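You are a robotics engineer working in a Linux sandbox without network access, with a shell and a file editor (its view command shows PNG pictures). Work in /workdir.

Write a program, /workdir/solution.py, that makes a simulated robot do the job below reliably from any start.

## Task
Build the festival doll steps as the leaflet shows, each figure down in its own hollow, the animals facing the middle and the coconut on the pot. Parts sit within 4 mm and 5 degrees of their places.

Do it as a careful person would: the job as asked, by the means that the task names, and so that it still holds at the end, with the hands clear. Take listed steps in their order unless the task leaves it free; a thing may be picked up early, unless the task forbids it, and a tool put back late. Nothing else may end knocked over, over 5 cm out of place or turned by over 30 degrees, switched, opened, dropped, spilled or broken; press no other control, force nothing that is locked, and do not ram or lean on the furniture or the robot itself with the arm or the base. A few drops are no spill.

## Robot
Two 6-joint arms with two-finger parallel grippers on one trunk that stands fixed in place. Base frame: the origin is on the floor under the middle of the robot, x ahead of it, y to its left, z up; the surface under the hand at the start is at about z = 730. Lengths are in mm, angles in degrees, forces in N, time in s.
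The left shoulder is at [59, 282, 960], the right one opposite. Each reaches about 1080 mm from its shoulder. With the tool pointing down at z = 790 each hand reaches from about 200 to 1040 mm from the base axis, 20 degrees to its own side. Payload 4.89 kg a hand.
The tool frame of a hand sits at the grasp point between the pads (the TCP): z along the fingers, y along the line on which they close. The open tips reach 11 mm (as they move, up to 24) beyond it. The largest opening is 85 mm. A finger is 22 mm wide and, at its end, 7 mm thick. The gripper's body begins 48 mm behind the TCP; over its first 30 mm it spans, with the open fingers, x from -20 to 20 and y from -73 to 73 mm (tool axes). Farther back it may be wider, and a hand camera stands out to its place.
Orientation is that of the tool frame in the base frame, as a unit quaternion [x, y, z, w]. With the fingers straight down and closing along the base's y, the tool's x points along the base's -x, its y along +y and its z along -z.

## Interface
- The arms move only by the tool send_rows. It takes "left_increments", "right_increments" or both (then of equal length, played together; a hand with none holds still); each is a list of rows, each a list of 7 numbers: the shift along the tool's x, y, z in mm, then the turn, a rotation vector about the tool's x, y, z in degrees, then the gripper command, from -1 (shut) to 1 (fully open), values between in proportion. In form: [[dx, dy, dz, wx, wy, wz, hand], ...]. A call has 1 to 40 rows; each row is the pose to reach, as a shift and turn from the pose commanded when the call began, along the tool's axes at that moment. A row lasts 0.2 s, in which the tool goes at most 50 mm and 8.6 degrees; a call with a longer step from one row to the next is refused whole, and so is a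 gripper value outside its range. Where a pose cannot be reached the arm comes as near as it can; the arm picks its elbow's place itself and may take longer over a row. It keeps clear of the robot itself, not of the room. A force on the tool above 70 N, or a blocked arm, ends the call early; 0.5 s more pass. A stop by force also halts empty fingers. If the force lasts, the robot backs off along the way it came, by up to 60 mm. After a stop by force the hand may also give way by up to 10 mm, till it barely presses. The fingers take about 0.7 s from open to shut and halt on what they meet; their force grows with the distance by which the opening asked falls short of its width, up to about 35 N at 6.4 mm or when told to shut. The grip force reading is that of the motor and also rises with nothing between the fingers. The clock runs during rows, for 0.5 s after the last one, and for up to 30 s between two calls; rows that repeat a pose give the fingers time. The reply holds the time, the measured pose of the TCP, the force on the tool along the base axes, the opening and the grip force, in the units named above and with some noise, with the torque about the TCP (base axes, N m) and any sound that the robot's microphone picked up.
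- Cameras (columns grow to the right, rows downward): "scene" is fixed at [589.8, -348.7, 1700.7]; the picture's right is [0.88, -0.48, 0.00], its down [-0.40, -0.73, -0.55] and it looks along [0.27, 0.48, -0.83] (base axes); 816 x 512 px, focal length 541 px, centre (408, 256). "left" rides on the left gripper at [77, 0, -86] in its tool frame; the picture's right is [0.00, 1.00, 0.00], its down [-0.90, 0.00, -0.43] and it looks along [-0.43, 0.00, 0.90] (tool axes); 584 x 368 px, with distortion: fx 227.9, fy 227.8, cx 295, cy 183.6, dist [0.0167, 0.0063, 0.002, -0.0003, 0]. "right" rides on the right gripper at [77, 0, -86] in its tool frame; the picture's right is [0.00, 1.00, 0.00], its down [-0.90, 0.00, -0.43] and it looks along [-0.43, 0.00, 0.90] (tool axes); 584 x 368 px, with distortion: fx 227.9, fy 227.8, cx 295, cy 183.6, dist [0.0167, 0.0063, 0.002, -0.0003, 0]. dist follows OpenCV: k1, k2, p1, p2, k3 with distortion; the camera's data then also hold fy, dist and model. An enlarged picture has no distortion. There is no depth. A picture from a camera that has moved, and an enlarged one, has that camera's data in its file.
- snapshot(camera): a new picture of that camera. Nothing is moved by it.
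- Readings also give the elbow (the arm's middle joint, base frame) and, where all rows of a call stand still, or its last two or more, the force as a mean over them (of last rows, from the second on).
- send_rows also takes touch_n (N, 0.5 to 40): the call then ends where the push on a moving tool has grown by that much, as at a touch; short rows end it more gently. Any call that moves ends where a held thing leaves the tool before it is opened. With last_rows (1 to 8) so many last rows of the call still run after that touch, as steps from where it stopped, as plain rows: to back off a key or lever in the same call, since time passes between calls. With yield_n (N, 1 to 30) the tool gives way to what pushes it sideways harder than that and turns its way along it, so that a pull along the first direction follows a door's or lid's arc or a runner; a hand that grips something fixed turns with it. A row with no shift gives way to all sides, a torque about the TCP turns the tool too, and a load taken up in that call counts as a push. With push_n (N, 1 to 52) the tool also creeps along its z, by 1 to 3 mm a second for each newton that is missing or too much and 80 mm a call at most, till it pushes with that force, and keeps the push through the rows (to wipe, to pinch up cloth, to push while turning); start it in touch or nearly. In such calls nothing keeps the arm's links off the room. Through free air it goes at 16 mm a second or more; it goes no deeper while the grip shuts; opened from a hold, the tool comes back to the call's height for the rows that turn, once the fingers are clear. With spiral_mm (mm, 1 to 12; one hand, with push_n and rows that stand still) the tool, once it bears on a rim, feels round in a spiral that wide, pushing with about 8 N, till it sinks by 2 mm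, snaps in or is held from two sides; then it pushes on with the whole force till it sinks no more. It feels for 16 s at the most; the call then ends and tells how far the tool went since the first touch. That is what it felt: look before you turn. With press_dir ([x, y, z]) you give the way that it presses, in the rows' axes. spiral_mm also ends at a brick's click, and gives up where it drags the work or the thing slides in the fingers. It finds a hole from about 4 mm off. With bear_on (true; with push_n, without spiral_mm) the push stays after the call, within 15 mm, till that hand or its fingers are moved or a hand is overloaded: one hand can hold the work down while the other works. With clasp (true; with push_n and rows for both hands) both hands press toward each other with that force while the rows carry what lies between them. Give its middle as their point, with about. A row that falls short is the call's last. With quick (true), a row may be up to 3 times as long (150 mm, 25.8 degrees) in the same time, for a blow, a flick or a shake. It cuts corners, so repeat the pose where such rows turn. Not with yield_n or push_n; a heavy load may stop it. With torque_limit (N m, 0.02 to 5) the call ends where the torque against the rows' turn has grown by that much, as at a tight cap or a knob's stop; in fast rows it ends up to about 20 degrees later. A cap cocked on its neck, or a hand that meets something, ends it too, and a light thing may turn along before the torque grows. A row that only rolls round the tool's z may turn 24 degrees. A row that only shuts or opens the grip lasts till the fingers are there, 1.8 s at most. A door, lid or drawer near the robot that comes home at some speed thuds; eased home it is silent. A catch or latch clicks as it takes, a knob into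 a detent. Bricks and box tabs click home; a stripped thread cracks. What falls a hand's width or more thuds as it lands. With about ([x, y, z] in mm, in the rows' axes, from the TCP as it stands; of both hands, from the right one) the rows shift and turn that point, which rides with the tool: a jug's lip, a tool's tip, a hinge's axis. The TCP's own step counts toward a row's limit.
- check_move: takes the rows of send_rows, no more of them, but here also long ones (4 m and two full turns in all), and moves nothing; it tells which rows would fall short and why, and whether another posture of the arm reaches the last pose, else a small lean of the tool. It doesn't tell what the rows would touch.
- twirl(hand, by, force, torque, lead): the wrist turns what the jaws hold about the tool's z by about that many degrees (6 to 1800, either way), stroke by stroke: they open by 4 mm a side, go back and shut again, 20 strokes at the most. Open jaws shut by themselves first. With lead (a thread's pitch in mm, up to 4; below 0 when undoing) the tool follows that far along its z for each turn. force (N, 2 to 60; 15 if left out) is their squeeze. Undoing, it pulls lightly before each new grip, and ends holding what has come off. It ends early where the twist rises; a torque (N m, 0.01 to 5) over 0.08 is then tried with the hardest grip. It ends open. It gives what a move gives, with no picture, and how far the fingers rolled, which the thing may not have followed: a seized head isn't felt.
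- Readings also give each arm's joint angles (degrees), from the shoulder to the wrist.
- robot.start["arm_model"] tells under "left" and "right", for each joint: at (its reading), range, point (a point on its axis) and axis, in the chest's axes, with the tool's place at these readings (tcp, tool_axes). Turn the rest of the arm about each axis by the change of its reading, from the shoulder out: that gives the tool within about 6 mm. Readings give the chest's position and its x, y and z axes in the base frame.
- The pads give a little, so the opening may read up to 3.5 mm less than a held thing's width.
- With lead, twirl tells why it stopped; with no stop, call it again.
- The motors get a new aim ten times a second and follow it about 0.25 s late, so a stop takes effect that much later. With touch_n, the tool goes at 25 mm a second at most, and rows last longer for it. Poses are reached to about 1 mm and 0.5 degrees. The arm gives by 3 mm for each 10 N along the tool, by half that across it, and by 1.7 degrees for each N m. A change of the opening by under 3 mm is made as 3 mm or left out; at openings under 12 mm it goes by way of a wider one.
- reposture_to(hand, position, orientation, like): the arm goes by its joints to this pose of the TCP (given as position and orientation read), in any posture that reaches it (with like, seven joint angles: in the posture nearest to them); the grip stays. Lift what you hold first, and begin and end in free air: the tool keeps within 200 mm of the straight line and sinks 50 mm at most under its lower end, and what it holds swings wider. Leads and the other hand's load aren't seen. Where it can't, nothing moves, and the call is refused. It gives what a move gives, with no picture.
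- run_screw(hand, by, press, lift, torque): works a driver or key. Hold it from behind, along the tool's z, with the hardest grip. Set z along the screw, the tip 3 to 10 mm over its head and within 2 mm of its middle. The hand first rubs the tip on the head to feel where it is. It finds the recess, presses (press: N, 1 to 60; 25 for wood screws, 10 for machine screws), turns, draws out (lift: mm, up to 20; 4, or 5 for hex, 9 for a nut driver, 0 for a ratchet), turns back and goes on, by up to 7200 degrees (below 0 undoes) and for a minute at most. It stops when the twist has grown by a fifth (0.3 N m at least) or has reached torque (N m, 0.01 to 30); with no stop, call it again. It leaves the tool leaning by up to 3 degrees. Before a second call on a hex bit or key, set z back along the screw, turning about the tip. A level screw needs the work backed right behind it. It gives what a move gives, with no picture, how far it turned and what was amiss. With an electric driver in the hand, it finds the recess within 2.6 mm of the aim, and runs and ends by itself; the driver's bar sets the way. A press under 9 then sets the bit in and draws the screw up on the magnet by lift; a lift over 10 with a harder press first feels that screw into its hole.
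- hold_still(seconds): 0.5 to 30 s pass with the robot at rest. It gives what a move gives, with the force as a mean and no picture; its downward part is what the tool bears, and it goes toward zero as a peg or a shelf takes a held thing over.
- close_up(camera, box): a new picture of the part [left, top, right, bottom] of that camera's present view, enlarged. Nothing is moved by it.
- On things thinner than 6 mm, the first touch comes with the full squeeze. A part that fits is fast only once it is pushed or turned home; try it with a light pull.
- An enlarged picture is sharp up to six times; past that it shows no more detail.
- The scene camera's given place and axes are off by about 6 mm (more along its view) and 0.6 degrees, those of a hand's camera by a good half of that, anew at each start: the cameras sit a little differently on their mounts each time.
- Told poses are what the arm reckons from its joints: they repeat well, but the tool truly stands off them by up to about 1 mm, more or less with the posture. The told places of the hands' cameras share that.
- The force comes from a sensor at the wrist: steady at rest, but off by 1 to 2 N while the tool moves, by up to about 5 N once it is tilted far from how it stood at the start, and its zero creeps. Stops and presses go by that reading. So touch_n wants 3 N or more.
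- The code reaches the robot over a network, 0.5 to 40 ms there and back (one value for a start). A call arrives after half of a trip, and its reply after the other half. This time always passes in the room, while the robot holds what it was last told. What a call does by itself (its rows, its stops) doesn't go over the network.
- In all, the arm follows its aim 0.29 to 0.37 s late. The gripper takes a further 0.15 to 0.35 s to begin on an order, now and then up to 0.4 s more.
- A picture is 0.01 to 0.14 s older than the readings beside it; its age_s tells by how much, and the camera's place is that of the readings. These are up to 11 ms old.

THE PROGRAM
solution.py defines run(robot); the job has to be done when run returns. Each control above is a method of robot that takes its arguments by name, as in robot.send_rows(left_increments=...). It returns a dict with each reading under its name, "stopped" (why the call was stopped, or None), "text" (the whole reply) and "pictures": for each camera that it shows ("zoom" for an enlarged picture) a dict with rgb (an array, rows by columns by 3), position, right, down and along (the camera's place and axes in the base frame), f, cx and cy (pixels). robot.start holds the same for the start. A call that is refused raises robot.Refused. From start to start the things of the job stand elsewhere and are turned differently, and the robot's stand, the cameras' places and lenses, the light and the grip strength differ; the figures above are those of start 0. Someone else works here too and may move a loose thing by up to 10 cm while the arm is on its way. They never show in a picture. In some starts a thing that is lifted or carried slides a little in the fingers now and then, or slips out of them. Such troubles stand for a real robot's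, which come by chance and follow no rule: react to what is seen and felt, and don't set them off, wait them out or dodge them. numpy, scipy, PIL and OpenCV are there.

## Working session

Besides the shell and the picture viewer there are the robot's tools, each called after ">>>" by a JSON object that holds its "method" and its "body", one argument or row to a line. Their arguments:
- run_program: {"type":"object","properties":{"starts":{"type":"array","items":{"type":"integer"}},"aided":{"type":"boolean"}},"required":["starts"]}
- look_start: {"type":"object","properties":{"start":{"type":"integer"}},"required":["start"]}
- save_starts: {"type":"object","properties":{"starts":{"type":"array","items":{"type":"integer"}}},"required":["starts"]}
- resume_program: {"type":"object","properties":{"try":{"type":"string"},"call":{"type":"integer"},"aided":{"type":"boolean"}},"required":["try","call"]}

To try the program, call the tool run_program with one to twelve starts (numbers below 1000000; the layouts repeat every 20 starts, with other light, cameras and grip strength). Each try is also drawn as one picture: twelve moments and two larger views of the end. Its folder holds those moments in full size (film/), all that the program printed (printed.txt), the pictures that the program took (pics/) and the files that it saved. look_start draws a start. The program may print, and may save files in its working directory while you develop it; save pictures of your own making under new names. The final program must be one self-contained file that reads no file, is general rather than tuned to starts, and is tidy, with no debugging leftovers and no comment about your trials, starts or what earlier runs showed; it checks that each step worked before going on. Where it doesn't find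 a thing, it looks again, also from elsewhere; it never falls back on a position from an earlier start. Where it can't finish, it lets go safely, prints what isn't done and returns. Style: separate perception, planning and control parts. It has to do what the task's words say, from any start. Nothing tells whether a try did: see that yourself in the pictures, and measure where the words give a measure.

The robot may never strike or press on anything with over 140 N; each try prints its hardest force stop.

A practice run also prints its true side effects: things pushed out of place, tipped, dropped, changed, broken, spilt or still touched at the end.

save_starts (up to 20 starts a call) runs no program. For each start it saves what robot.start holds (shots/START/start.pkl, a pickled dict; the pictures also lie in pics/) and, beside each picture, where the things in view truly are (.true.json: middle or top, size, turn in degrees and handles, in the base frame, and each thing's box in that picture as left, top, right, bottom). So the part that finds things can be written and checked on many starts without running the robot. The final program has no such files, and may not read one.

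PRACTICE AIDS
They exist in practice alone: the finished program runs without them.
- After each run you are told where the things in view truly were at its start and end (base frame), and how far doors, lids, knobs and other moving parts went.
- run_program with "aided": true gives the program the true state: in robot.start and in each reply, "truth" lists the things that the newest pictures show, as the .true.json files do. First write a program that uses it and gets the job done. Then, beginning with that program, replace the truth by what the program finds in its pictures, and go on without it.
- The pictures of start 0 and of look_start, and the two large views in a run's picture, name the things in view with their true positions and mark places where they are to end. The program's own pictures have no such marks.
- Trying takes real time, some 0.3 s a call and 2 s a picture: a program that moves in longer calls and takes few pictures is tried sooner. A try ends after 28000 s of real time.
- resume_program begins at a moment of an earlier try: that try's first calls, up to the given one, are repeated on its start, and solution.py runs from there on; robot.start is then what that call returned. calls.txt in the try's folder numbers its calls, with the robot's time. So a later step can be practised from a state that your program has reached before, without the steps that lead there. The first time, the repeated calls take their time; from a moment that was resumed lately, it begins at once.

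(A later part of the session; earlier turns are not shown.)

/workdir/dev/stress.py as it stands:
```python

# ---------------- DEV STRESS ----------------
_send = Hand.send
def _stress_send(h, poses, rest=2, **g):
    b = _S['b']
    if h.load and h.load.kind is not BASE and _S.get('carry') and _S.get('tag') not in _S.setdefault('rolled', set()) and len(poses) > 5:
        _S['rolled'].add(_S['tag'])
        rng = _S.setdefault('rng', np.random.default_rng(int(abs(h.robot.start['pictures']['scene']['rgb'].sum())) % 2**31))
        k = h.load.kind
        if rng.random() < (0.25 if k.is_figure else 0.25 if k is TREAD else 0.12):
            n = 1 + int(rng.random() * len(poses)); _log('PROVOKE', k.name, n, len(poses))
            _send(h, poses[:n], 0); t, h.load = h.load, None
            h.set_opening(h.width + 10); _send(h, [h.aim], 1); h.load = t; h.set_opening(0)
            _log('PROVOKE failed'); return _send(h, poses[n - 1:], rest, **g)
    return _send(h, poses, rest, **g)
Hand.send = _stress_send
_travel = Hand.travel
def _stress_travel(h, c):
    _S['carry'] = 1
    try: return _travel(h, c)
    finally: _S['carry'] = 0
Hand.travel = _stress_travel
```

```bash
cd /workdir; ls; wc -l src/*; cat dev/mk.sh; cat dev/ev.py
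```

```text
dev
pics
runs
shots
solution.py
src
start0
view
   249 src/a_geometry.py
   321 src/b_models.py
   113 src/c_body.py
   348 src/d_vision.py
   345 src/e_world.py
   371 src/f_planning.py
   113 src/g_control.py
   361 src/h_job.py
  2221 total
#!/bin/sh
cd /workdir; cat src/*.py > solution.py; [ "$1" = final ] || cat dev/hook.py >> solution.py; [ "$1" = stress ] && cat dev/stress.py >> solution.py; python3 -c "exec(open('solution.py').read())"
import sys,re
# compact event list: python3 dev/ev.py run [from_call to_call]
lo,hi=(int(x) for x in (sys.argv[2:]+['0','9999'])[:2]) if len(sys.argv)>2 else (0,9999)
for l in open(f'runs/{sys.argv[1]}/log.txt'):
    m=re.match(r'\s*[\d.]+ c(\d+)\s*(.*)',l)
    if not m: print(l.rstrip()[:150]); continue
    c,t=int(m[1]),m[2]
    if c<lo or c>hi: continue
    if t.startswith('look '): last=t.split()[1]; continue
    if t.startswith(('travel','gone [] \n','inhand','check_grip')) or t.strip()=='gone []' or t.startswith('slide') and 'touch_n' not in t: continue
    if t.startswith('slide'): t='slide '+t.split()[2]+' '+t[t.index('err'):t.index(']')+1].replace('err ','')
    if t.startswith('measure'): t=re.sub(r' off .*','',t)
    if t.startswith('seated'): t=re.sub(r' seat \[.*?\]','',t)
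    print(f'c{c}/{globals().get("last","")}',t[:140])
```

```bash
cd /workdir; cat src/h_job.py
```

```text
# =============================================================================
# The job
# =============================================================================

PARKED = {"left": shift(480, 520, 1030) @ TOOL_DOWN, "right": shift(480, -440, 1030) @ TOOL_DOWN}
WORK_AREA = {"left": np.array([830.0, 520.0, TABLE_Z]), "right": np.array([830.0, -80.0, TABLE_Z])}
# Places to look from: the azimuth, tilt and roll of the tool.
STATIONS = ((0, 5), (50, 15), (-50, 20), (10, 30, 180))
ALL_SIDES = ((0, 20), (65, 20), (-65, 20), (0, 0, 180))
WATCH_POSTS = ((5, 35), (25, 45), (-20, 40), (5, 25))


class Builder:
    def __init__(self, robot):
        self.world = World()
        self.hands = {name: Hand(robot, name) for name in ("left", "right")}
        self.eyes = Perception(robot, self.hands, self.world)
        self.planner = Planner(self.hands, self.world)
        self.base_is_near = False

    # ---- getting about -------------------------------------------------------

    def make_room(self, hand):
        """Parks the other hand if it is free; tells whether it moved."""
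        other = self.planner.other(hand)
        if other.load or apart(other.pose, PARKED[other.name])[0] < 10:
            return False
        route = self.planner.any_route(other, PARKED[other.name])
        if route:
            other.travel(route)
        return bool(route)

    def go(self, hand, target):
        """Moves a hand through free air, parking the other one if it is in the way."""
        if max(apart(hand.pose, target)) < 1:
            return
        route = self.planner.route(hand, target, ROOMY)
        if route is None:
            self.make_room(hand)
            route = self.planner.any_route(hand, target)
        if route is None:
            raise Trouble(f"the {hand.name} arm has no free way")
        hand.travel(route)

    def face(self, hand, target, distance, azimuth, tilt, roll=0):
        """Brings a hand's camera to look at the target, as nearly as it can from this side of its shoulder."""
        toward = target - hand.arm.shoulder
        azimuth += np.degrees(np.arctan2(toward[1], toward[0]))
        wishes = [(distance + farther, azimuth + aside, tilt + more, roll)
                  for aside in (0, -20, 20) for farther in (0, 50, 100) for more in (0, 8, 16, 28)]
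        pose = self.planner.viewpoint(hand, target, wishes)
        if pose is None:
            return False
        hand.opening = FULL_OPENING
        try:
            self.go(hand, pose)
        except Trouble:
            return False
        return True

    # ---- learning where things are -------------------------------------------

    def circle(self, hand, area, distance, tiles, least):
        """Looks at an area from one side after another, and yields the newest pictures."""
        views = []
        for station in STATIONS:
            if self.face(hand, area[0], distance, *station):
                views.append(self.eyes.look_over(hand.name, area, tiles))
                if len(views) >= least:
                    yield sum(views[-2:], [])

    def find(self, kinds, hand, area, distance, tiles=1, least=1):
        """Finds all things of these kinds that stand in an area."""
        for views in self.circle(hand, area, distance, tiles, least):
            self.eyes.discover(kinds, views, area)
            if not self.world.missing(kinds):
                return
        raise Trouble("not found: " + ", ".join(kind.name for kind in self.world.missing(kinds)))

    def calibrate(self, hand):
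        base = self.world.base
        for stations in (((300, 0, 18, -110), (290, 0, 32, -15), (300, 25, 25, 70), (300, 0, 25, 150)),
                         ((330, 20, 25, 120), (330, -20, 25, 40), (330, 0, 35, -50), (330, 0, 20, -130))):
            views = [self.eyes.look(hand.name, base.corners(15)) for station in stations if self.face(hand, base.middle, *station)]
            if len(views) > 2 and self.eyes.calibrate(hand.name, views):
                return
        raise Trouble(f"the {hand.name} camera could not be calibrated")

    def survey(self):
        world, (left, right) = self.world, self.hands.values()
        self.find([BASE], left, (WORK_AREA["left"] - 270 * Y, 150 * X, 200 * Y), 430)
        self.eyes.discover([LEAFLET], [self.eyes.look("scene")], (WORK_AREA["left"] + 300 * X, 130 * X, 250 * Y))
        for hand, kind in ((left, BOARD_TRAY), (right, FIGURE_TRAY)):
            self.calibrate(hand)
            self.find([kind], hand, (WORK_AREA[hand.name], 200 * X, 200 * Y), 450)
            tray = world.all(kind)[0]
            top = np.r_[tray.middle[:2], TRAY_Z], 175 * tray.pose[:3, 0], 160 * tray.pose[:3, 1]
            self.find(KEPT_ON[kind], hand, top, 340, 1 if hand is left else 2, 2)
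        world.fixtures += [(blocks_shape(8), board.pose @ turn(Z, board.kind.blocks)) for board in world.all(SIDE, APRON, ARCH)]
        world.unexplored = []

    def free_hand(self, point):
        """The empty hand nearest to a point, with the other one out of its way."""
        hand = min((hand for hand in self.hands.values() if not hand.load), key=lambda hand: np.linalg.norm(hand.arm.shoulder - point))
        self.make_room(hand)
        return hand

    def examine(self, thing):
        """Looks at a thing that has turned up from all round, to settle how it lies."""
        hand, kind, middle = self.free_hand(thing.middle), thing.kind, thing.middle
        views = [self.eyes.look(hand.name, thing.corners(35)) for station in ALL_SIDES
                 if self.face(hand, middle, 170 + kind.shape.radius, *station)]
        if len(views) > 1:
            self.world.forget(thing)
            reach = 10 + 0.3 * kind.shape.radius
            self.eyes.discover([kind], views, (middle, reach * X, reach * Y), fallen=True)

    def search(self, stray):
        """Searches where a lost thing was last, then farther around, and notes what else was disturbed there."""
        world, last = self.world, np.r_[stray.middle[:2], TRAY_Z]
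        for middle, reach, distance in [(last, 125, 270), (last, 260, 400)] + [(middle, 280, 420) for middle in WORK_AREA.values()]:
            area = middle, reach * X, reach * Y
            for views in self.circle(self.free_hand(middle), area, distance + stray.kind.shape.radius, 2 if stray.kind.is_figure else 1, 2):
                if stray is world.base or not self.eyes.is_borne_out(world.base, views):
                    self.eyes.locate_stand(views, area)
                    self.base_is_near = False
                for thing in self.eyes.gone(views, last, 110):
                    world.forget(thing)
                for thing in self.eyes.discover(PARTS, views, area, fallen=True):
                    self.examine(thing)
                if stray not in world.strays:
                    return
        world.strays.remove(stray)
        raise Trouble(f"the {stray.kind.name} could not be found again")

    def inspect(self):
        """Looks the stand over, and frees the places of things that no longer sit right."""
        world = self.world
        hand = self.free_hand(world.base.middle)
        if not self.face(hand, world.base.middle + 90 * Z, 320, 0, 25):
            return
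        for place in world.places:
            if place.thing:
                if not self.eyes.locate_placed(place, [self.eyes.look(hand.name, place.thing.corners(25))]):
                    world.forget(place.thing)
                elif not world.fits(place, place.thing, 1.5):
                    place.thing = None

    # ---- taking and leaving --------------------------------------------------

    def reach_for(self, hand, thing, grasp):
        """Looks at a thing from just behind the grasp, moves in and shuts the fingers on it."""
        self.planner.failures[hand, thing, grasp] += 1
        hand.opening = self.planner.opening_for(hand, thing, grasp)
        back, giver = shift(0, 0, -grasp.back), self.planner.other(hand)
        self.go(hand, thing.pose @ grasp.pose @ back)
        if abs(hand.width - hand.opening) > 3:
            hand.set_opening(hand.opening)
        expected, shows = thing.middle, self.eyes.locate(thing, [self.eyes.look(hand.name, thing.corners(14))])
        if giver.load is not thing and (not shows or np.linalg.norm(thing.middle - expected) > 8):
            raise Lost(thing, "is not where it was")
        if not shows:
            giver.check_grip()
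            raise Trouble(f"the {thing.kind.name} does not show in the other hand")
        for neighbour in self.eyes.gone([self.eyes.look(hand.name)], thing.middle, 120):
            raise Lost(neighbour, "is not where it was")
        target = thing.pose @ grasp.pose
        if not self.planner.is_clear(hand, target, thing, hand.opening):
            raise Trouble(f"the {thing.kind.name} cannot be taken as planned")
        hand.slide((target @ shift(0, 0, 4 - grasp.back), 5), (target @ shift(0, 0, -8), 5), (target, 3), touch_n=6)
        if apart(hand.pose, target)[0] > 2.5 or not hand.close_on(thing, grasp):
            hand.set_opening(min(grasp.width + grasp.play, FULL_OPENING))
            hand.slide((hand.aim @ back, 12))
            raise Trouble(f"the {thing.kind.name} was not handed over") if giver.load is thing else Lost(thing, "was not gripped")
        self.planner.failures[hand, thing, grasp] -= 1

    def pick(self, hand, thing, grasp):
        self.reach_for(hand, thing, grasp)
        hand.slide((shift(0, 0, LIFT) @ hand.aim, 8))

    def bring(self, hand, pose):
        """Carries the held thing to a pose in the air, and looks how it sits in the fingers."""
        self.go(hand, pose @ hand.grasp.pose)
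        if not self.eyes.locate_held(hand, [self.eyes.look(hand.name, hand.load.corners(14))]):
            hand.check_grip()

    def hand_over(self, giver, pose, grasp):
        self.bring(giver, pose)
        self.reach_for(self.planner.other(giver), giver.load, grasp)
        giver.let_go(2 * RELEASE_GAP)

    def set_down(self, hand, pose):
        self.bring(hand, shift(0, 0, LIFT) @ pose)
        hand.slide((shift(0, 0, 8) @ pose @ hand.grasp.pose, 5), (shift(0, 0, -8) @ pose @ hand.grasp.pose, 2), touch_n=3)
        hand.let_go()

    def set_aside(self, hand):
        cost, pose = self.planner.choose_spot(hand, hand.load, hand.grasp)
        if not np.isfinite(cost):
            raise Trouble(f"there is no room to set the {hand.load.kind.name} down")
        self.set_down(hand, pose)

    def draw_base_near(self):
        """Slides the base toward the robot if the arch could not be put on it otherwise."""
        world, hand, grasps = self.world, self.hands["left"], grasps_of(BASE)
        pull = self.planner.base_shift()
        if pull.any():
            self.reach_for(hand, world.base, grasps[np.argmin(self.planner.take_costs(hand, world.base, grasps))])
            hand.slide((shift(*pull) @ hand.aim, 5))
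            hand.let_go()
            for place in world.places:
                if place.thing:
                    place.thing.pose = world.seat(place)
        self.base_is_near = True

    # ---- building ------------------------------------------------------------

    def watch(self, hand, place, attempt):
        """Brings the other hand's camera to look at a place; gives the names of the cameras that see it."""
        watcher = self.planner.other(hand)
        target, distance = (self.world.seat(place)[:3, 3] + 20 * Z, 340) if place.kind.is_figure else (self.world.base.middle + 70 * Z, 440)
        return [hand.name] + [watcher.name] * self.face(watcher, target, distance, *WATCH_POSTS[attempt])

    def measure(self, hand, place, cameras):
        """Looks at the held thing and at its place. Gives how far the thing was from where it was
        thought to be, or infinity if the pictures leave doubt."""
        thing, expected = hand.load, hand.load.pose
        seat = Thing(thing.kind, self.world.nearest_seat(place, thing.pose))
        points = np.vstack([thing.corners(8), seat.corners(30)])
        held, borne = self.eyes.measure(hand, place, [self.eyes.look(camera, points) for camera in cameras])
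        if not held:
            hand.check_grip()
        if len(cameras) > 1 and not borne:
            raise Lost(self.world.bearer(place), "is not where it was")
        return apart(expected, thing.pose)[0] if held and borne else np.inf

    def insert(self, hand, place, slack):
        """Lowers the held thing till it touches; tells whether it got down to its seat, and lifts it again if not."""
        kind, seated = place.kind, self.world.nearest_seat(place, hand.load.pose) @ hand.grasp.pose
        if not self.planner.is_clear(hand, seated, hand.load, hand.width + RELEASE_GAP):
            raise Trouble(f"the {kind.name} has slid too far in the fingers")
        above, rim, below = (shift(0, 0, height) @ seated for height in (kind.entry + 7, kind.entry + 2, -6))
        hand.slide((above, 5), (rim, 2), (below, 2), touch_n=4 if kind.is_figure else 9)
        if hand.pose[2, 3] - seated[2, 3] < slack:
            return True
        hand.slide((above, 8), (shift(*hover_shift(kind, self.world.base.pose)) @ seated, 8), rest=2)
        return False

    def put(self, hand, place, seat):
        """Puts the held thing into its place and checks that it sits there."""
        thing, kind, cameras = hand.load, place.kind, [hand.name]
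        self.go(hand, shift(*hover_shift(kind, self.world.base.pose)) @ seat @ hand.grasp.pose)
        for attempt in range(len(WATCH_POSTS)):
            if attempt or kind.entry > HOLLOW_DEPTH or self.measure(hand, place, cameras) > 2.5:
                cameras = self.watch(hand, place, attempt)
                if self.measure(hand, place, cameras) == np.inf:
                    continue
            if self.insert(hand, place, 1.8 + 0.5 * attempt):
                break
        else:
            hand.grasp.setbacks += 1
            self.inspect()
            raise Trouble(f"the {kind.name} does not go into its place")
        hand.let_go()
        place.thing = thing
        if not self.eyes.locate_placed(place, [self.eyes.look(camera, thing.corners(25)) for camera in cameras]):
            raise Lost(thing, "did not stay in its place")
        if not self.world.fits(place, thing):
            place.thing = None
            raise Trouble(f"the {kind.name} does not sit right")

    def fetch(self, place):
        """Picks up a thing for the place, or else one that is in the way."""
        world, planner = self.world, self.planner
        in_the_way = world.crowding(place.kind, world.seat(place), 8)
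        things = [thing for thing in in_the_way if thing.kind is place.kind] or world.loose(place.kind)
        choice = planner.choose_pick(place, things) if set(in_the_way) <= set(things) else planner.choose_clearing(in_the_way)
        if choice is None:
            near = [other for pose in [thing.pose for thing in things] + [world.seat(place)] for other in world.crowding(place.kind, pose, 70)]
            choice = planner.choose_clearing([other for other in dict.fromkeys(near) if other.kind is not place.kind])
        if choice is None:
            raise Lost(things[0], "cannot be taken as it seems to lie") if things else Trouble(f"no {place.kind.name} is left")
        self.pick(*choice)

    def deliver(self, hand, place):
        """Brings the held thing to its place, or first changes the grasp on it."""
        cost, seat = self.planner.choose_seat(hand, place)
        if (burden := cost + 20 * hand.grasp.setbacks) > DETOUR:
            onward, pose, grasp = self.planner.choose_regrasp(hand, hand.load, hand.grasp, self.planner.onward_costs(place, hand.load))
            if onward < burden + hand.grasp.cost:
                return self.hand_over(hand, pose, grasp) if grasp else self.set_down(hand, pose)
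        if not np.isfinite(cost):
            raise Trouble(f"the {place.kind.name} cannot be brought to its place")
        return self.put(hand, place, seat)

    def advance(self, place):
        """Takes the next step toward filling a place."""
        hand = next((hand for hand in self.hands.values() if hand.load), None)
        if self.world.strays:
            self.search(self.world.strays[0])
        elif hand and hand.load.kind is place.kind:
            self.deliver(hand, place)
        elif hand:
            self.set_aside(hand)
        elif not self.base_is_near and self.world.loose(ARCH):
            self.draw_base_near()
        else:
            self.fetch(place)

    def next_place(self, steps):
        """The first empty place that is still worth trying; only figures may be passed over."""
        for place in self.world.places:
            if not place.thing and self.world.bearer(place) and steps[place] < 20:
                return place
            if not place.thing and not place.kind.is_figure:
                return None
        return None

    def build(self):
        self.survey()
        steps = collections.Counter()
        for _ in range(3):
            while place := self.next_place(steps):
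                steps[place] += 1
                try:
                    self.advance(place)
                except Trouble as trouble:
                    print(f"{place.name}: {trouble}")
                    if isinstance(trouble, Lost):
                        self.world.forget(trouble.thing)
            if any(hand.load for hand in self.hands.values()):
                return
            self.inspect()
            if not self.next_place(steps):
                return

    def withdraw(self):
        """Leaves the hands empty and clear of the work."""
        for hand in self.hands.values():
            with contextlib.suppress(Trouble):
                if hand.load:
                    self.set_aside(hand)
            with contextlib.suppress(Trouble):
                if hand.load:
                    hand.slide((shift(0, 0, TABLE_Z - hand.pose[2, 3]) @ hand.aim, 5), touch_n=4)
                    hand.let_go()
            with contextlib.suppress(Trouble):
                self.go(hand, PARKED[hand.name])


def run(robot):
    builder = Builder(robot)
    for phase in (builder.build, builder.withdraw):
        try:
            phase()
        except (Trouble, robot.Refused) as trouble:
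            print(f"Stopped: {trouble}")
    missing = [place.name for place in builder.world.places if not place.thing]
    print("Not done: " + ", ".join(missing) if missing else "The doll steps are built.")
```

```bash
cd /workdir; cat src/e_world.py
```

```text
# =============================================================================
# Perception: keeping track of the things
# =============================================================================

GOOD_MATCH = 0.27
FALLEN_SPREAD = (4, 4, 3, 8, 8, 8)


def resting_spread(kind):
    """How far a thing that stands upright may be off along and about the base's axes."""
    return 3, 3, 1.2, 0.3, 0.3, 8 if kind.is_figure else 2


def held_spread(kind):
    """How far a held thing may be off along and about the axes of the pads."""
    rocking = 2.5 if kind.is_figure else 0.4
    return 2, 0.5, 3, rocking, 4, rocking


@dataclass(eq=False)
class Thing:
    kind: Kind
    pose: np.ndarray

    @property
    def part(self):
        return self.kind.shape, self.pose

    @property
    def middle(self):
        return carry(self.pose, self.kind.shape.middle)

    def corners(self, margin=0.0):
        low, high = self.kind.shape.low - margin, self.kind.shape.high + margin
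        return carry(self.pose, box(*np.c_[low, high].ravel()))


class World:
    """What is known of the things on the table."""

    def __init__(self):
        self.things, self.strays = [], []
        self.places = leaflet_places()
        self.fixtures = [(Solids([box(560, 1400, -700, 1000, TABLE_Z - 40, TABLE_Z)]), np.eye(4))]
        self.unexplored = [(Solids([box(600, 1400, -700, 1000, TABLE_Z, TABLE_Z + 140)]), np.eye(4))]

    def all(self, *kinds):
        return [thing for thing in self.things if thing.kind in kinds]

    @property
    def base(self):
        return self.all(BASE)[0]

    @property
    def stand(self):
        return [self.base] + [place.thing for place in self.places if place.thing]

    def missing(self, kinds):
        return [kind for kind in kinds if len(self.all(kind)) < kind.count]

    def forget(self, thing):
        """Takes a part off the map; it stays among the strays till one of its kind turns up."""
        self.strays.append(thing)
        if thing is not self.base:
            self.things.remove(thing)
        for place in self.places:
            if place.thing is thing:
                place.thing = None

    def add(self, thing):
        self.things.append(thing)
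        if strays := [stray for stray in self.strays if stray.kind is thing.kind]:
            self.strays.remove(min(strays, key=lambda stray: apart(stray.pose, thing.pose)[0]))
        for place in self.vacant(thing.kind):
            if self.fits(place, thing):
                place.thing = thing

    def vacant(self, kind):
        return [place for place in self.places if place.kind is kind and not place.thing and self.bearer(place)]

    def loose(self, *kinds):
        return [thing for thing in self.all(*kinds) if thing not in self.stand]

    def parts(self, without=()):
        return [thing.part for thing in self.things if thing not in without]

    def obstacles(self, without=()):
        zones = [(Solids([lathe([(130, 0), (130, stray.kind.shape.high[2])], 8)]), shift(*stray.middle[:2], TRAY_Z)) for stray in self.strays]
        return self.parts(without) + self.fixtures + self.unexplored + zones

    def bearer(self, place):
        return place.bearer.thing if place.bearer else self.base

    def crowding(self, kind, pose, reach):
        """The loose parts within reach of such a thing at this pose, the nearest first."""
        points = carry(pose, kind.shape.face_points[::3])
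        gaps = {thing: thing.kind.shape.gap(carry(inverse(thing.pose), points)).min() for thing in self.loose(*PARTS)}
        return sorted((thing for thing in gaps if gaps[thing] < reach), key=gaps.get)

    def seat(self, place):
        if place.bearer is None:
            return self.base.pose @ place.offset
        return (place.bearer.thing.pose if place.bearer.thing else self.seat(place.bearer)) @ place.offset

    def seats(self, place):
        return [self.seat(place) @ spin for spin in place.kind.spins]

    def nearest_seat(self, place, pose):
        return min(self.seats(place), key=lambda seat: apart(seat, pose)[1])

    def move_stand(self, motion):
        for thing in self.stand:
            thing.pose = motion @ thing.pose

    def relief(self):
        """A function that gives the height of the known things under each of many points."""
        corner, cell, heights = np.array([300, -800]), 5, np.full((240, 380), TABLE_Z, np.float32)

        def cells(points):
            return tuple(np.moveaxis(np.clip((points[..., :2] - corner) / cell, 0, np.array(heights.shape) - 1).astype(int), -1, 0))

        for shape, pose in self.parts():
            points = carry(pose, np.vstack([shape.face_points, shape.edge_points]))
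            np.maximum.at(heights, cells(points), points[:, 2])
        heights = cv2.morphologyEx(heights, cv2.MORPH_CLOSE, np.ones((3, 3)))
        return lambda points: heights[cells(points)]

    def fits(self, place, thing, leniency=1.0):
        distance, angle = apart(self.nearest_seat(place, thing.pose), thing.pose)
        return distance < 3 * leniency and (angle if thing.kind.fold else lean(thing.pose)) < 4 * leniency

    def is_taken(self, thing):
        """Whether a thing would lie inside a known one."""
        shape = thing.kind.shape
        points = carry(thing.pose, (shape.face_points - 2 * shape.face_normals)[::5])
        for other in self.things:
            if np.linalg.norm(other.middle - thing.middle) < other.kind.shape.radius + shape.radius:
                inside = other.kind.shape.gap(carry(inverse(other.pose), points)) < -1
                if inside.mean() > (0.35 if other.kind in (BASE, TREAD, POT) and other.kind is not thing.kind else 0.15):
                    return True
        return False


class Perception:
    """Takes pictures and finds the things in them."""

    def __init__(self, robot, hands, world):
        self.robot, self.hands, self.world = robot, hands, world
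        self.corrections = {name: np.eye(4) for name in robot.start["pictures"]}
        self.gains = {name: np.ones(3) for name in robot.start["pictures"]}
        self.whole = {name: View(name, picture, np.eye(4), np.ones(3), []) for name, picture in robot.start["pictures"].items()}

    def look(self, camera, points=None):
        """A new picture, enlarged about the points."""
        whole = self.whole[camera]
        low, high = np.zeros(2), whole.size
        if points is not None:
            told = self.hands[camera].pose @ CAMERA_ON_TOOL if camera in self.hands else whole.told
            pixels = np.clip(whole.project(points, told @ self.corrections[camera]), 0, whole.size)
            size = np.minimum(np.maximum(np.ptp(pixels, axis=0) + 8, whole.size / 5), whole.size)
            low = np.clip((pixels.min(0) + pixels.max(0) - size) / 2, 0, whole.size - size)
            high = low + size
        picture = self.robot.close_up(camera=camera, box=[float(v) for v in (*low, *high)])["pictures"]["zoom"]
        robot_parts = [(gripper(round(hand.width) + 1, name != camera), hand.pose) for name, hand in self.hands.items()]
        robot_parts += [(hand.arm.solids(hand.joints), np.eye(4)) for name, hand in self.hands.items() if name != camera]
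        return View(camera, picture, self.corrections[camera], self.gains[camera], robot_parts)

    def look_over(self, camera, area, tiles):
        """Enlarged pictures of an area, so many along each of its sides."""
        middle, first, second = area
        centres = (2 * np.arange(tiles) + 1) / tiles - 1
        first, second, reach = np.array(first), np.array(second), 1 / tiles + 25 / np.linalg.norm(first)
        return [self.look(camera, middle + box(a - reach, a + reach, b - reach, b + reach, -1, 1) @ np.array([first, second, 25 * Z]) + 20 * Z)
                for a in centres for b in centres]

    def match(self, thing, views, pose=None):
        """How well the pictures bear out a thing (0 to 1), or None if it hardly shows."""
        shape, pose, others = thing.kind.shape, thing.pose if pose is None else pose, self.world.parts([thing])
        edges, length = edge_support(shape, pose, views, others)
        colours = colour_support(shape, pose, views, others)
        return None if length < 2 * shape.radius else edges * (1 if thing.kind in KEPT_ON else colours)

    def is_borne_out(self, thing, views):
        return (score := self.match(thing, views)) is None or score > GOOD_MATCH

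    def calibrate(self, camera, views):
        """Finds how a hand's camera sits on its mount and tints its pictures, from several views of the base."""
        base = Guess([self.world.base.part], self.world.base.pose, (10, 10, 1, 0.15, 0.15, 3))
        step = fit([base], views, reaches=(12, 9, 6, 4, 2, 1, 0.8), loose_cameras={camera: (4, 4, 10, 0.5, 0.5, 0.5)})[camera]
        if edge_support(BASE.shape, base.pose, views)[0] < 0.65:
            return False
        self.corrections[camera] = self.corrections[camera] @ twist(step)
        self.world.base.pose = base.pose
        top = carry(base.pose, grid(BASE_HEIGHT * Z, 60 * X, 80 * Y, 10))
        tint = np.median(np.vstack([view.read(view.smooth, view.project(top)[None])[0] for view in views]), axis=0)
        self.gains[camera] = self.gains[camera] * BASE_TINT * tint[1] / tint
        return True

    def seeds(self, kind, views, area, fallen):
        """Many poses in which such a thing may lie in an area, mostly where its colours show."""
        shape, relief, rng = kind.shape, self.world.relief(), np.random.default_rng(len(views))
        places = grid(*area, 4)
        places[:, 2] = relief(places) if fallen else area[0][2]
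        evidence = colour_evidence(shape, views, places + min(shape.middle[2], 15 if fallen else np.inf) * Z) + 1e-3
        likelihood = (evidence / evidence.max()) ** (6 if kind.is_figure else 2)
        count = (8000 if kind.is_figure else 40000) * (6 if fallen else 1)
        places = places[rng.choice(len(places), count, p=likelihood / likelihood.sum())]
        rotations = Rotation.from_rotvec(rng.uniform(-kind.swivel, kind.swivel, (count, 1)) * Z, degrees=True)
        if fallen:
            tipping = rng.normal(size=(count, 3)) * rng.choice((0.01, 0.01, 0.1, 0.25, 1.0), (count, 1))
            rests = np.array(kind.rests)[rng.integers(len(kind.rests), size=count), :3, :3]
            rotations = rotations * Rotation.from_rotvec(tipping) * Rotation.from_matrix(rests)
        poses = np.tile(np.eye(4, dtype=np.float32), (count, 1, 1))
        poses[:, :3, :3] = rotations.as_matrix()
        poses[:, :3, 3] = places - poses[:, :3, :3] @ shape.middle * (1, 1, 0)
        if fallen:
            probes = np.vstack([points[rng.choice(len(points), 24)] for points in (shape.corners, shape.face_points)]).astype(np.float32)
            for some in np.array_split(poses, count // 4000):
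                points = probes @ some[:, :3, :3].transpose(0, 2, 1) + some[:, None, :3, 3]
                sunk = np.sort(relief(points) - points[..., 2], axis=1)
                some[:, 2, 3] += sunk[np.arange(len(some)), rng.choice((-1, -1, -3, -8), len(some))]
        return poses

    def candidates(self, kind, views, area, fallen):
        """Likely poses of such a thing in an area, fitted to the pictures."""
        shape, seeds = kind.shape, self.seeds(kind, views, area, fallen)
        freedom, spread = ((1, 1, 1, 1, 1, 1), FALLEN_SPREAD) if fallen else ((1, 1, 0, 0, 0, 1), resting_spread(kind))
        poses = best_poses(kind, views, seeds, 4 if kind.is_figure else 7, freedom, 10 if fallen else kind.count + 3)
        flips = [shift(*shape.middle) @ turn(axis, 180) @ shift(*-shape.middle) for axis in (X, Y, Z) if fallen and not kind.is_figure]
        seats = [self.world.seat(place) for place in self.world.vacant(kind) if fallen]
        for pose in poses[:1] if kind in KEPT_ON else [*poses, *seats]:
            guesses = [Guess([(shape, pose @ flip)], shift(*carry(pose, shape.middle)), spread) for flip in [np.eye(4)] + flips]
            for guess in guesses:
                fit([guess], views, self.world.parts())
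            yield max((guess.pose for guess in guesses), key=lambda pose: not flips or self.evidence(shape, pose, views))

    def evidence(self, shape, pose, views):
        """Grows with how much of the pictures a shape explains."""
        share, length = edge_support(shape, pose, views, self.world.parts())
        return share * np.sqrt(length) * colour_support(shape, pose, views, self.world.parts())

    def discover(self, kinds, views, area, fallen=False):
        """Adds the missing things of these kinds that show in an area, the clearest first, and gives them."""
        world, known = self.world, len(self.world.things)
        for view in views:
            view.discount(world.parts())
        options = [Thing(kind, pose) for kind in world.missing(kinds) for pose in self.candidates(kind, views, area, fallen)]
        for bar in (1.7 * GOOD_MATCH, 1.3 * GOOD_MATCH, GOOD_MATCH):
            options = [thing for thing in options if world.missing([thing.kind]) and not world.is_taken(thing)]
            scores = {thing: (self.match(thing, views) or 0) * (1 if lean(thing.pose) < 10 else 0.85) for thing in options}
            for thing in sorted(options, key=scores.get, reverse=True):
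                if scores[thing] > bar and world.missing([thing.kind]) and not world.is_taken(thing):
                    world.add(thing)
        return world.things[known:]

    def refit(self, thing, views, pivot, spread, ranges):
        """How well a thing matches, and where, when it is let shift along and turn about the pivot's axes within these ranges."""
        shape, rng = thing.kind.shape, np.random.default_rng(0)
        steps = rng.uniform(-1, 1, (3000, 6)) * ranges * np.repeat((1, min(1, 45 / shape.radius)), 3)
        seeds = np.tile(np.eye(4), (len(steps), 1, 1))
        seeds[:, :3, 3], seeds[:, :3, :3] = steps[:, :3], Rotation.from_rotvec(steps[:, 3:], degrees=True).as_matrix()
        starts = best_poses(thing.kind, views, pivot @ seeds @ inverse(pivot) @ thing.pose, 2, np.sign(ranges), 3, pivot[:3, :3])
        options = []
        for start in (thing.pose, *starts):
            guess = Guess([thing.part], pivot, spread, untwist(inverse(pivot) @ start @ inverse(thing.pose) @ pivot))
            fit([guess], views, self.world.parts([thing]), (3, 2, 1.2, 0.8))
            options.append((self.match(thing, views, guess.pose) or 0, guess.pose))
        return max(options, key=lambda option: option[0] / (1 + sum(apart(option[1], thing.pose)) / 80))

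    def refit_lying(self, thing, views):
        if lean(thing.pose) > 4 or any(hand.load is thing for hand in self.hands.values()):
            return self.refit(thing, views, shift(*thing.middle), FALLEN_SPREAD, (6, 6, 4, 12, 12, 12))
        return self.refit(thing, views, shift(*thing.middle), resting_spread(thing.kind), (12, 12, 0, 0, 0, 25 * (thing.kind.fold > 0)))

    def locate(self, thing, views):
        """Corrects the pose of a thing that should be about where it was; tells whether it is there."""
        score, pose = self.refit_lying(thing, views)
        if score > GOOD_MATCH:
            thing.pose = pose
        return score > GOOD_MATCH

    def locate_held(self, hand, views):
        """Corrects the pose of the held thing, which may have slid between the pads; tells whether it shows there."""
        score, pose = self.refit(hand.load, views, hand.pads, held_spread(hand.load.kind), (14, 0, 14, 0, 25, 0))
        if score > GOOD_MATCH:
            hand.regard(pose)
        return score > GOOD_MATCH

    def locate_stand(self, views, area):
        """Finds the base anew, and takes what is built on it along."""
        world, stand, known = self.world, self.world.stand, self.world.things
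        before = self.match(world.base, views) or 0
        world.things = [thing for thing in known if thing not in stand]
        found = self.discover([BASE], views, (np.r_[area[0][:2], TABLE_Z], *area[1:]))
        world.things = known
        for motion in [base.pose @ inverse(world.base.pose) for base in found]:
            world.move_stand(motion)
            if (self.match(world.base, views) or 0) < before:
                world.move_stand(inverse(motion))

    def gone(self, views, middle, reach):
        """The parts about a point that should show in the pictures and do not."""
        held = [hand.load for hand in self.hands.values()]
        things = [thing for thing in self.world.all(*PARTS) if thing not in held
                  and np.linalg.norm(thing.middle - middle) < reach + thing.kind.shape.radius]
        return [thing for thing in things if colour_support(*thing.part, views, self.world.parts([thing])) < 0.4
                and self.exposure(thing, views) > 0.55 and self.refit_lying(thing, views)[0] < 0.7 * GOOD_MATCH]

    def exposure(self, thing, views):
        """The share of a thing that nothing hides, in the picture that shows most of it."""
        points = carry(thing.pose, thing.kind.shape.face_points[::4])
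        return max(view.shows(points, self.world.parts([thing])).mean() for view in views)

    def fit_with_stand(self, place, thing, guesses, views, reaches):
        """Fits the stand about a place, along with the guesses for a thing. The first picture sets the frame."""
        world = self.world
        things = [other for other in world.stand if other is not thing
                  and (not other.kind.is_figure or place.bearer and other is place.bearer.thing)]
        stand = Guess([other.part for other in things], shift(*world.seat(place)[:3, 3]), (3, 3, 1.5, 0.3, 0.3, 1))
        loose = {view.camera: (1.5, 1.5, 1.5, 0.25, 0.25, 0.25) for view in views if view.camera != views[0].camera}
        fit(guesses + [stand], views, world.parts(things + [thing] * len(guesses)), reaches, loose)
        world.move_stand(stand.motion)

    def measure(self, hand, place, views):
        """Corrects the poses of the held thing and of the stand; tells whether the pictures bear out each."""
        thing = hand.load
        if len(views) > 1:
            self.fit_with_stand(place, thing, [], views, (6, 4, 2.5, 1.5))
        self.locate_held(hand, views)
        held = Guess([thing.part], hand.pads, held_spread(thing.kind))
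        self.fit_with_stand(place, thing, [held], views, (4, 2.5, 1.5, 0.8, 0.8))
        hand.regard(held.pose)
        return self.is_borne_out(thing, views), self.is_borne_out(self.world.bearer(place), views)

    def locate_placed(self, place, views):
        """Measures a thing on its place against the stand; tells whether it shows there."""
        thing = place.thing
        if len(views) > 1:
            self.fit_with_stand(place, thing, [], views, (4, 2.5, 1.5))
        guess = Guess([thing.part], thing.pose, (2, 2, 0.8, 0.5, 0.5, 3))
        self.fit_with_stand(place, thing, [guess], views, (3, 1.5, 0.8))
        thing.pose = guess.pose
        return self.is_borne_out(thing, views)
```

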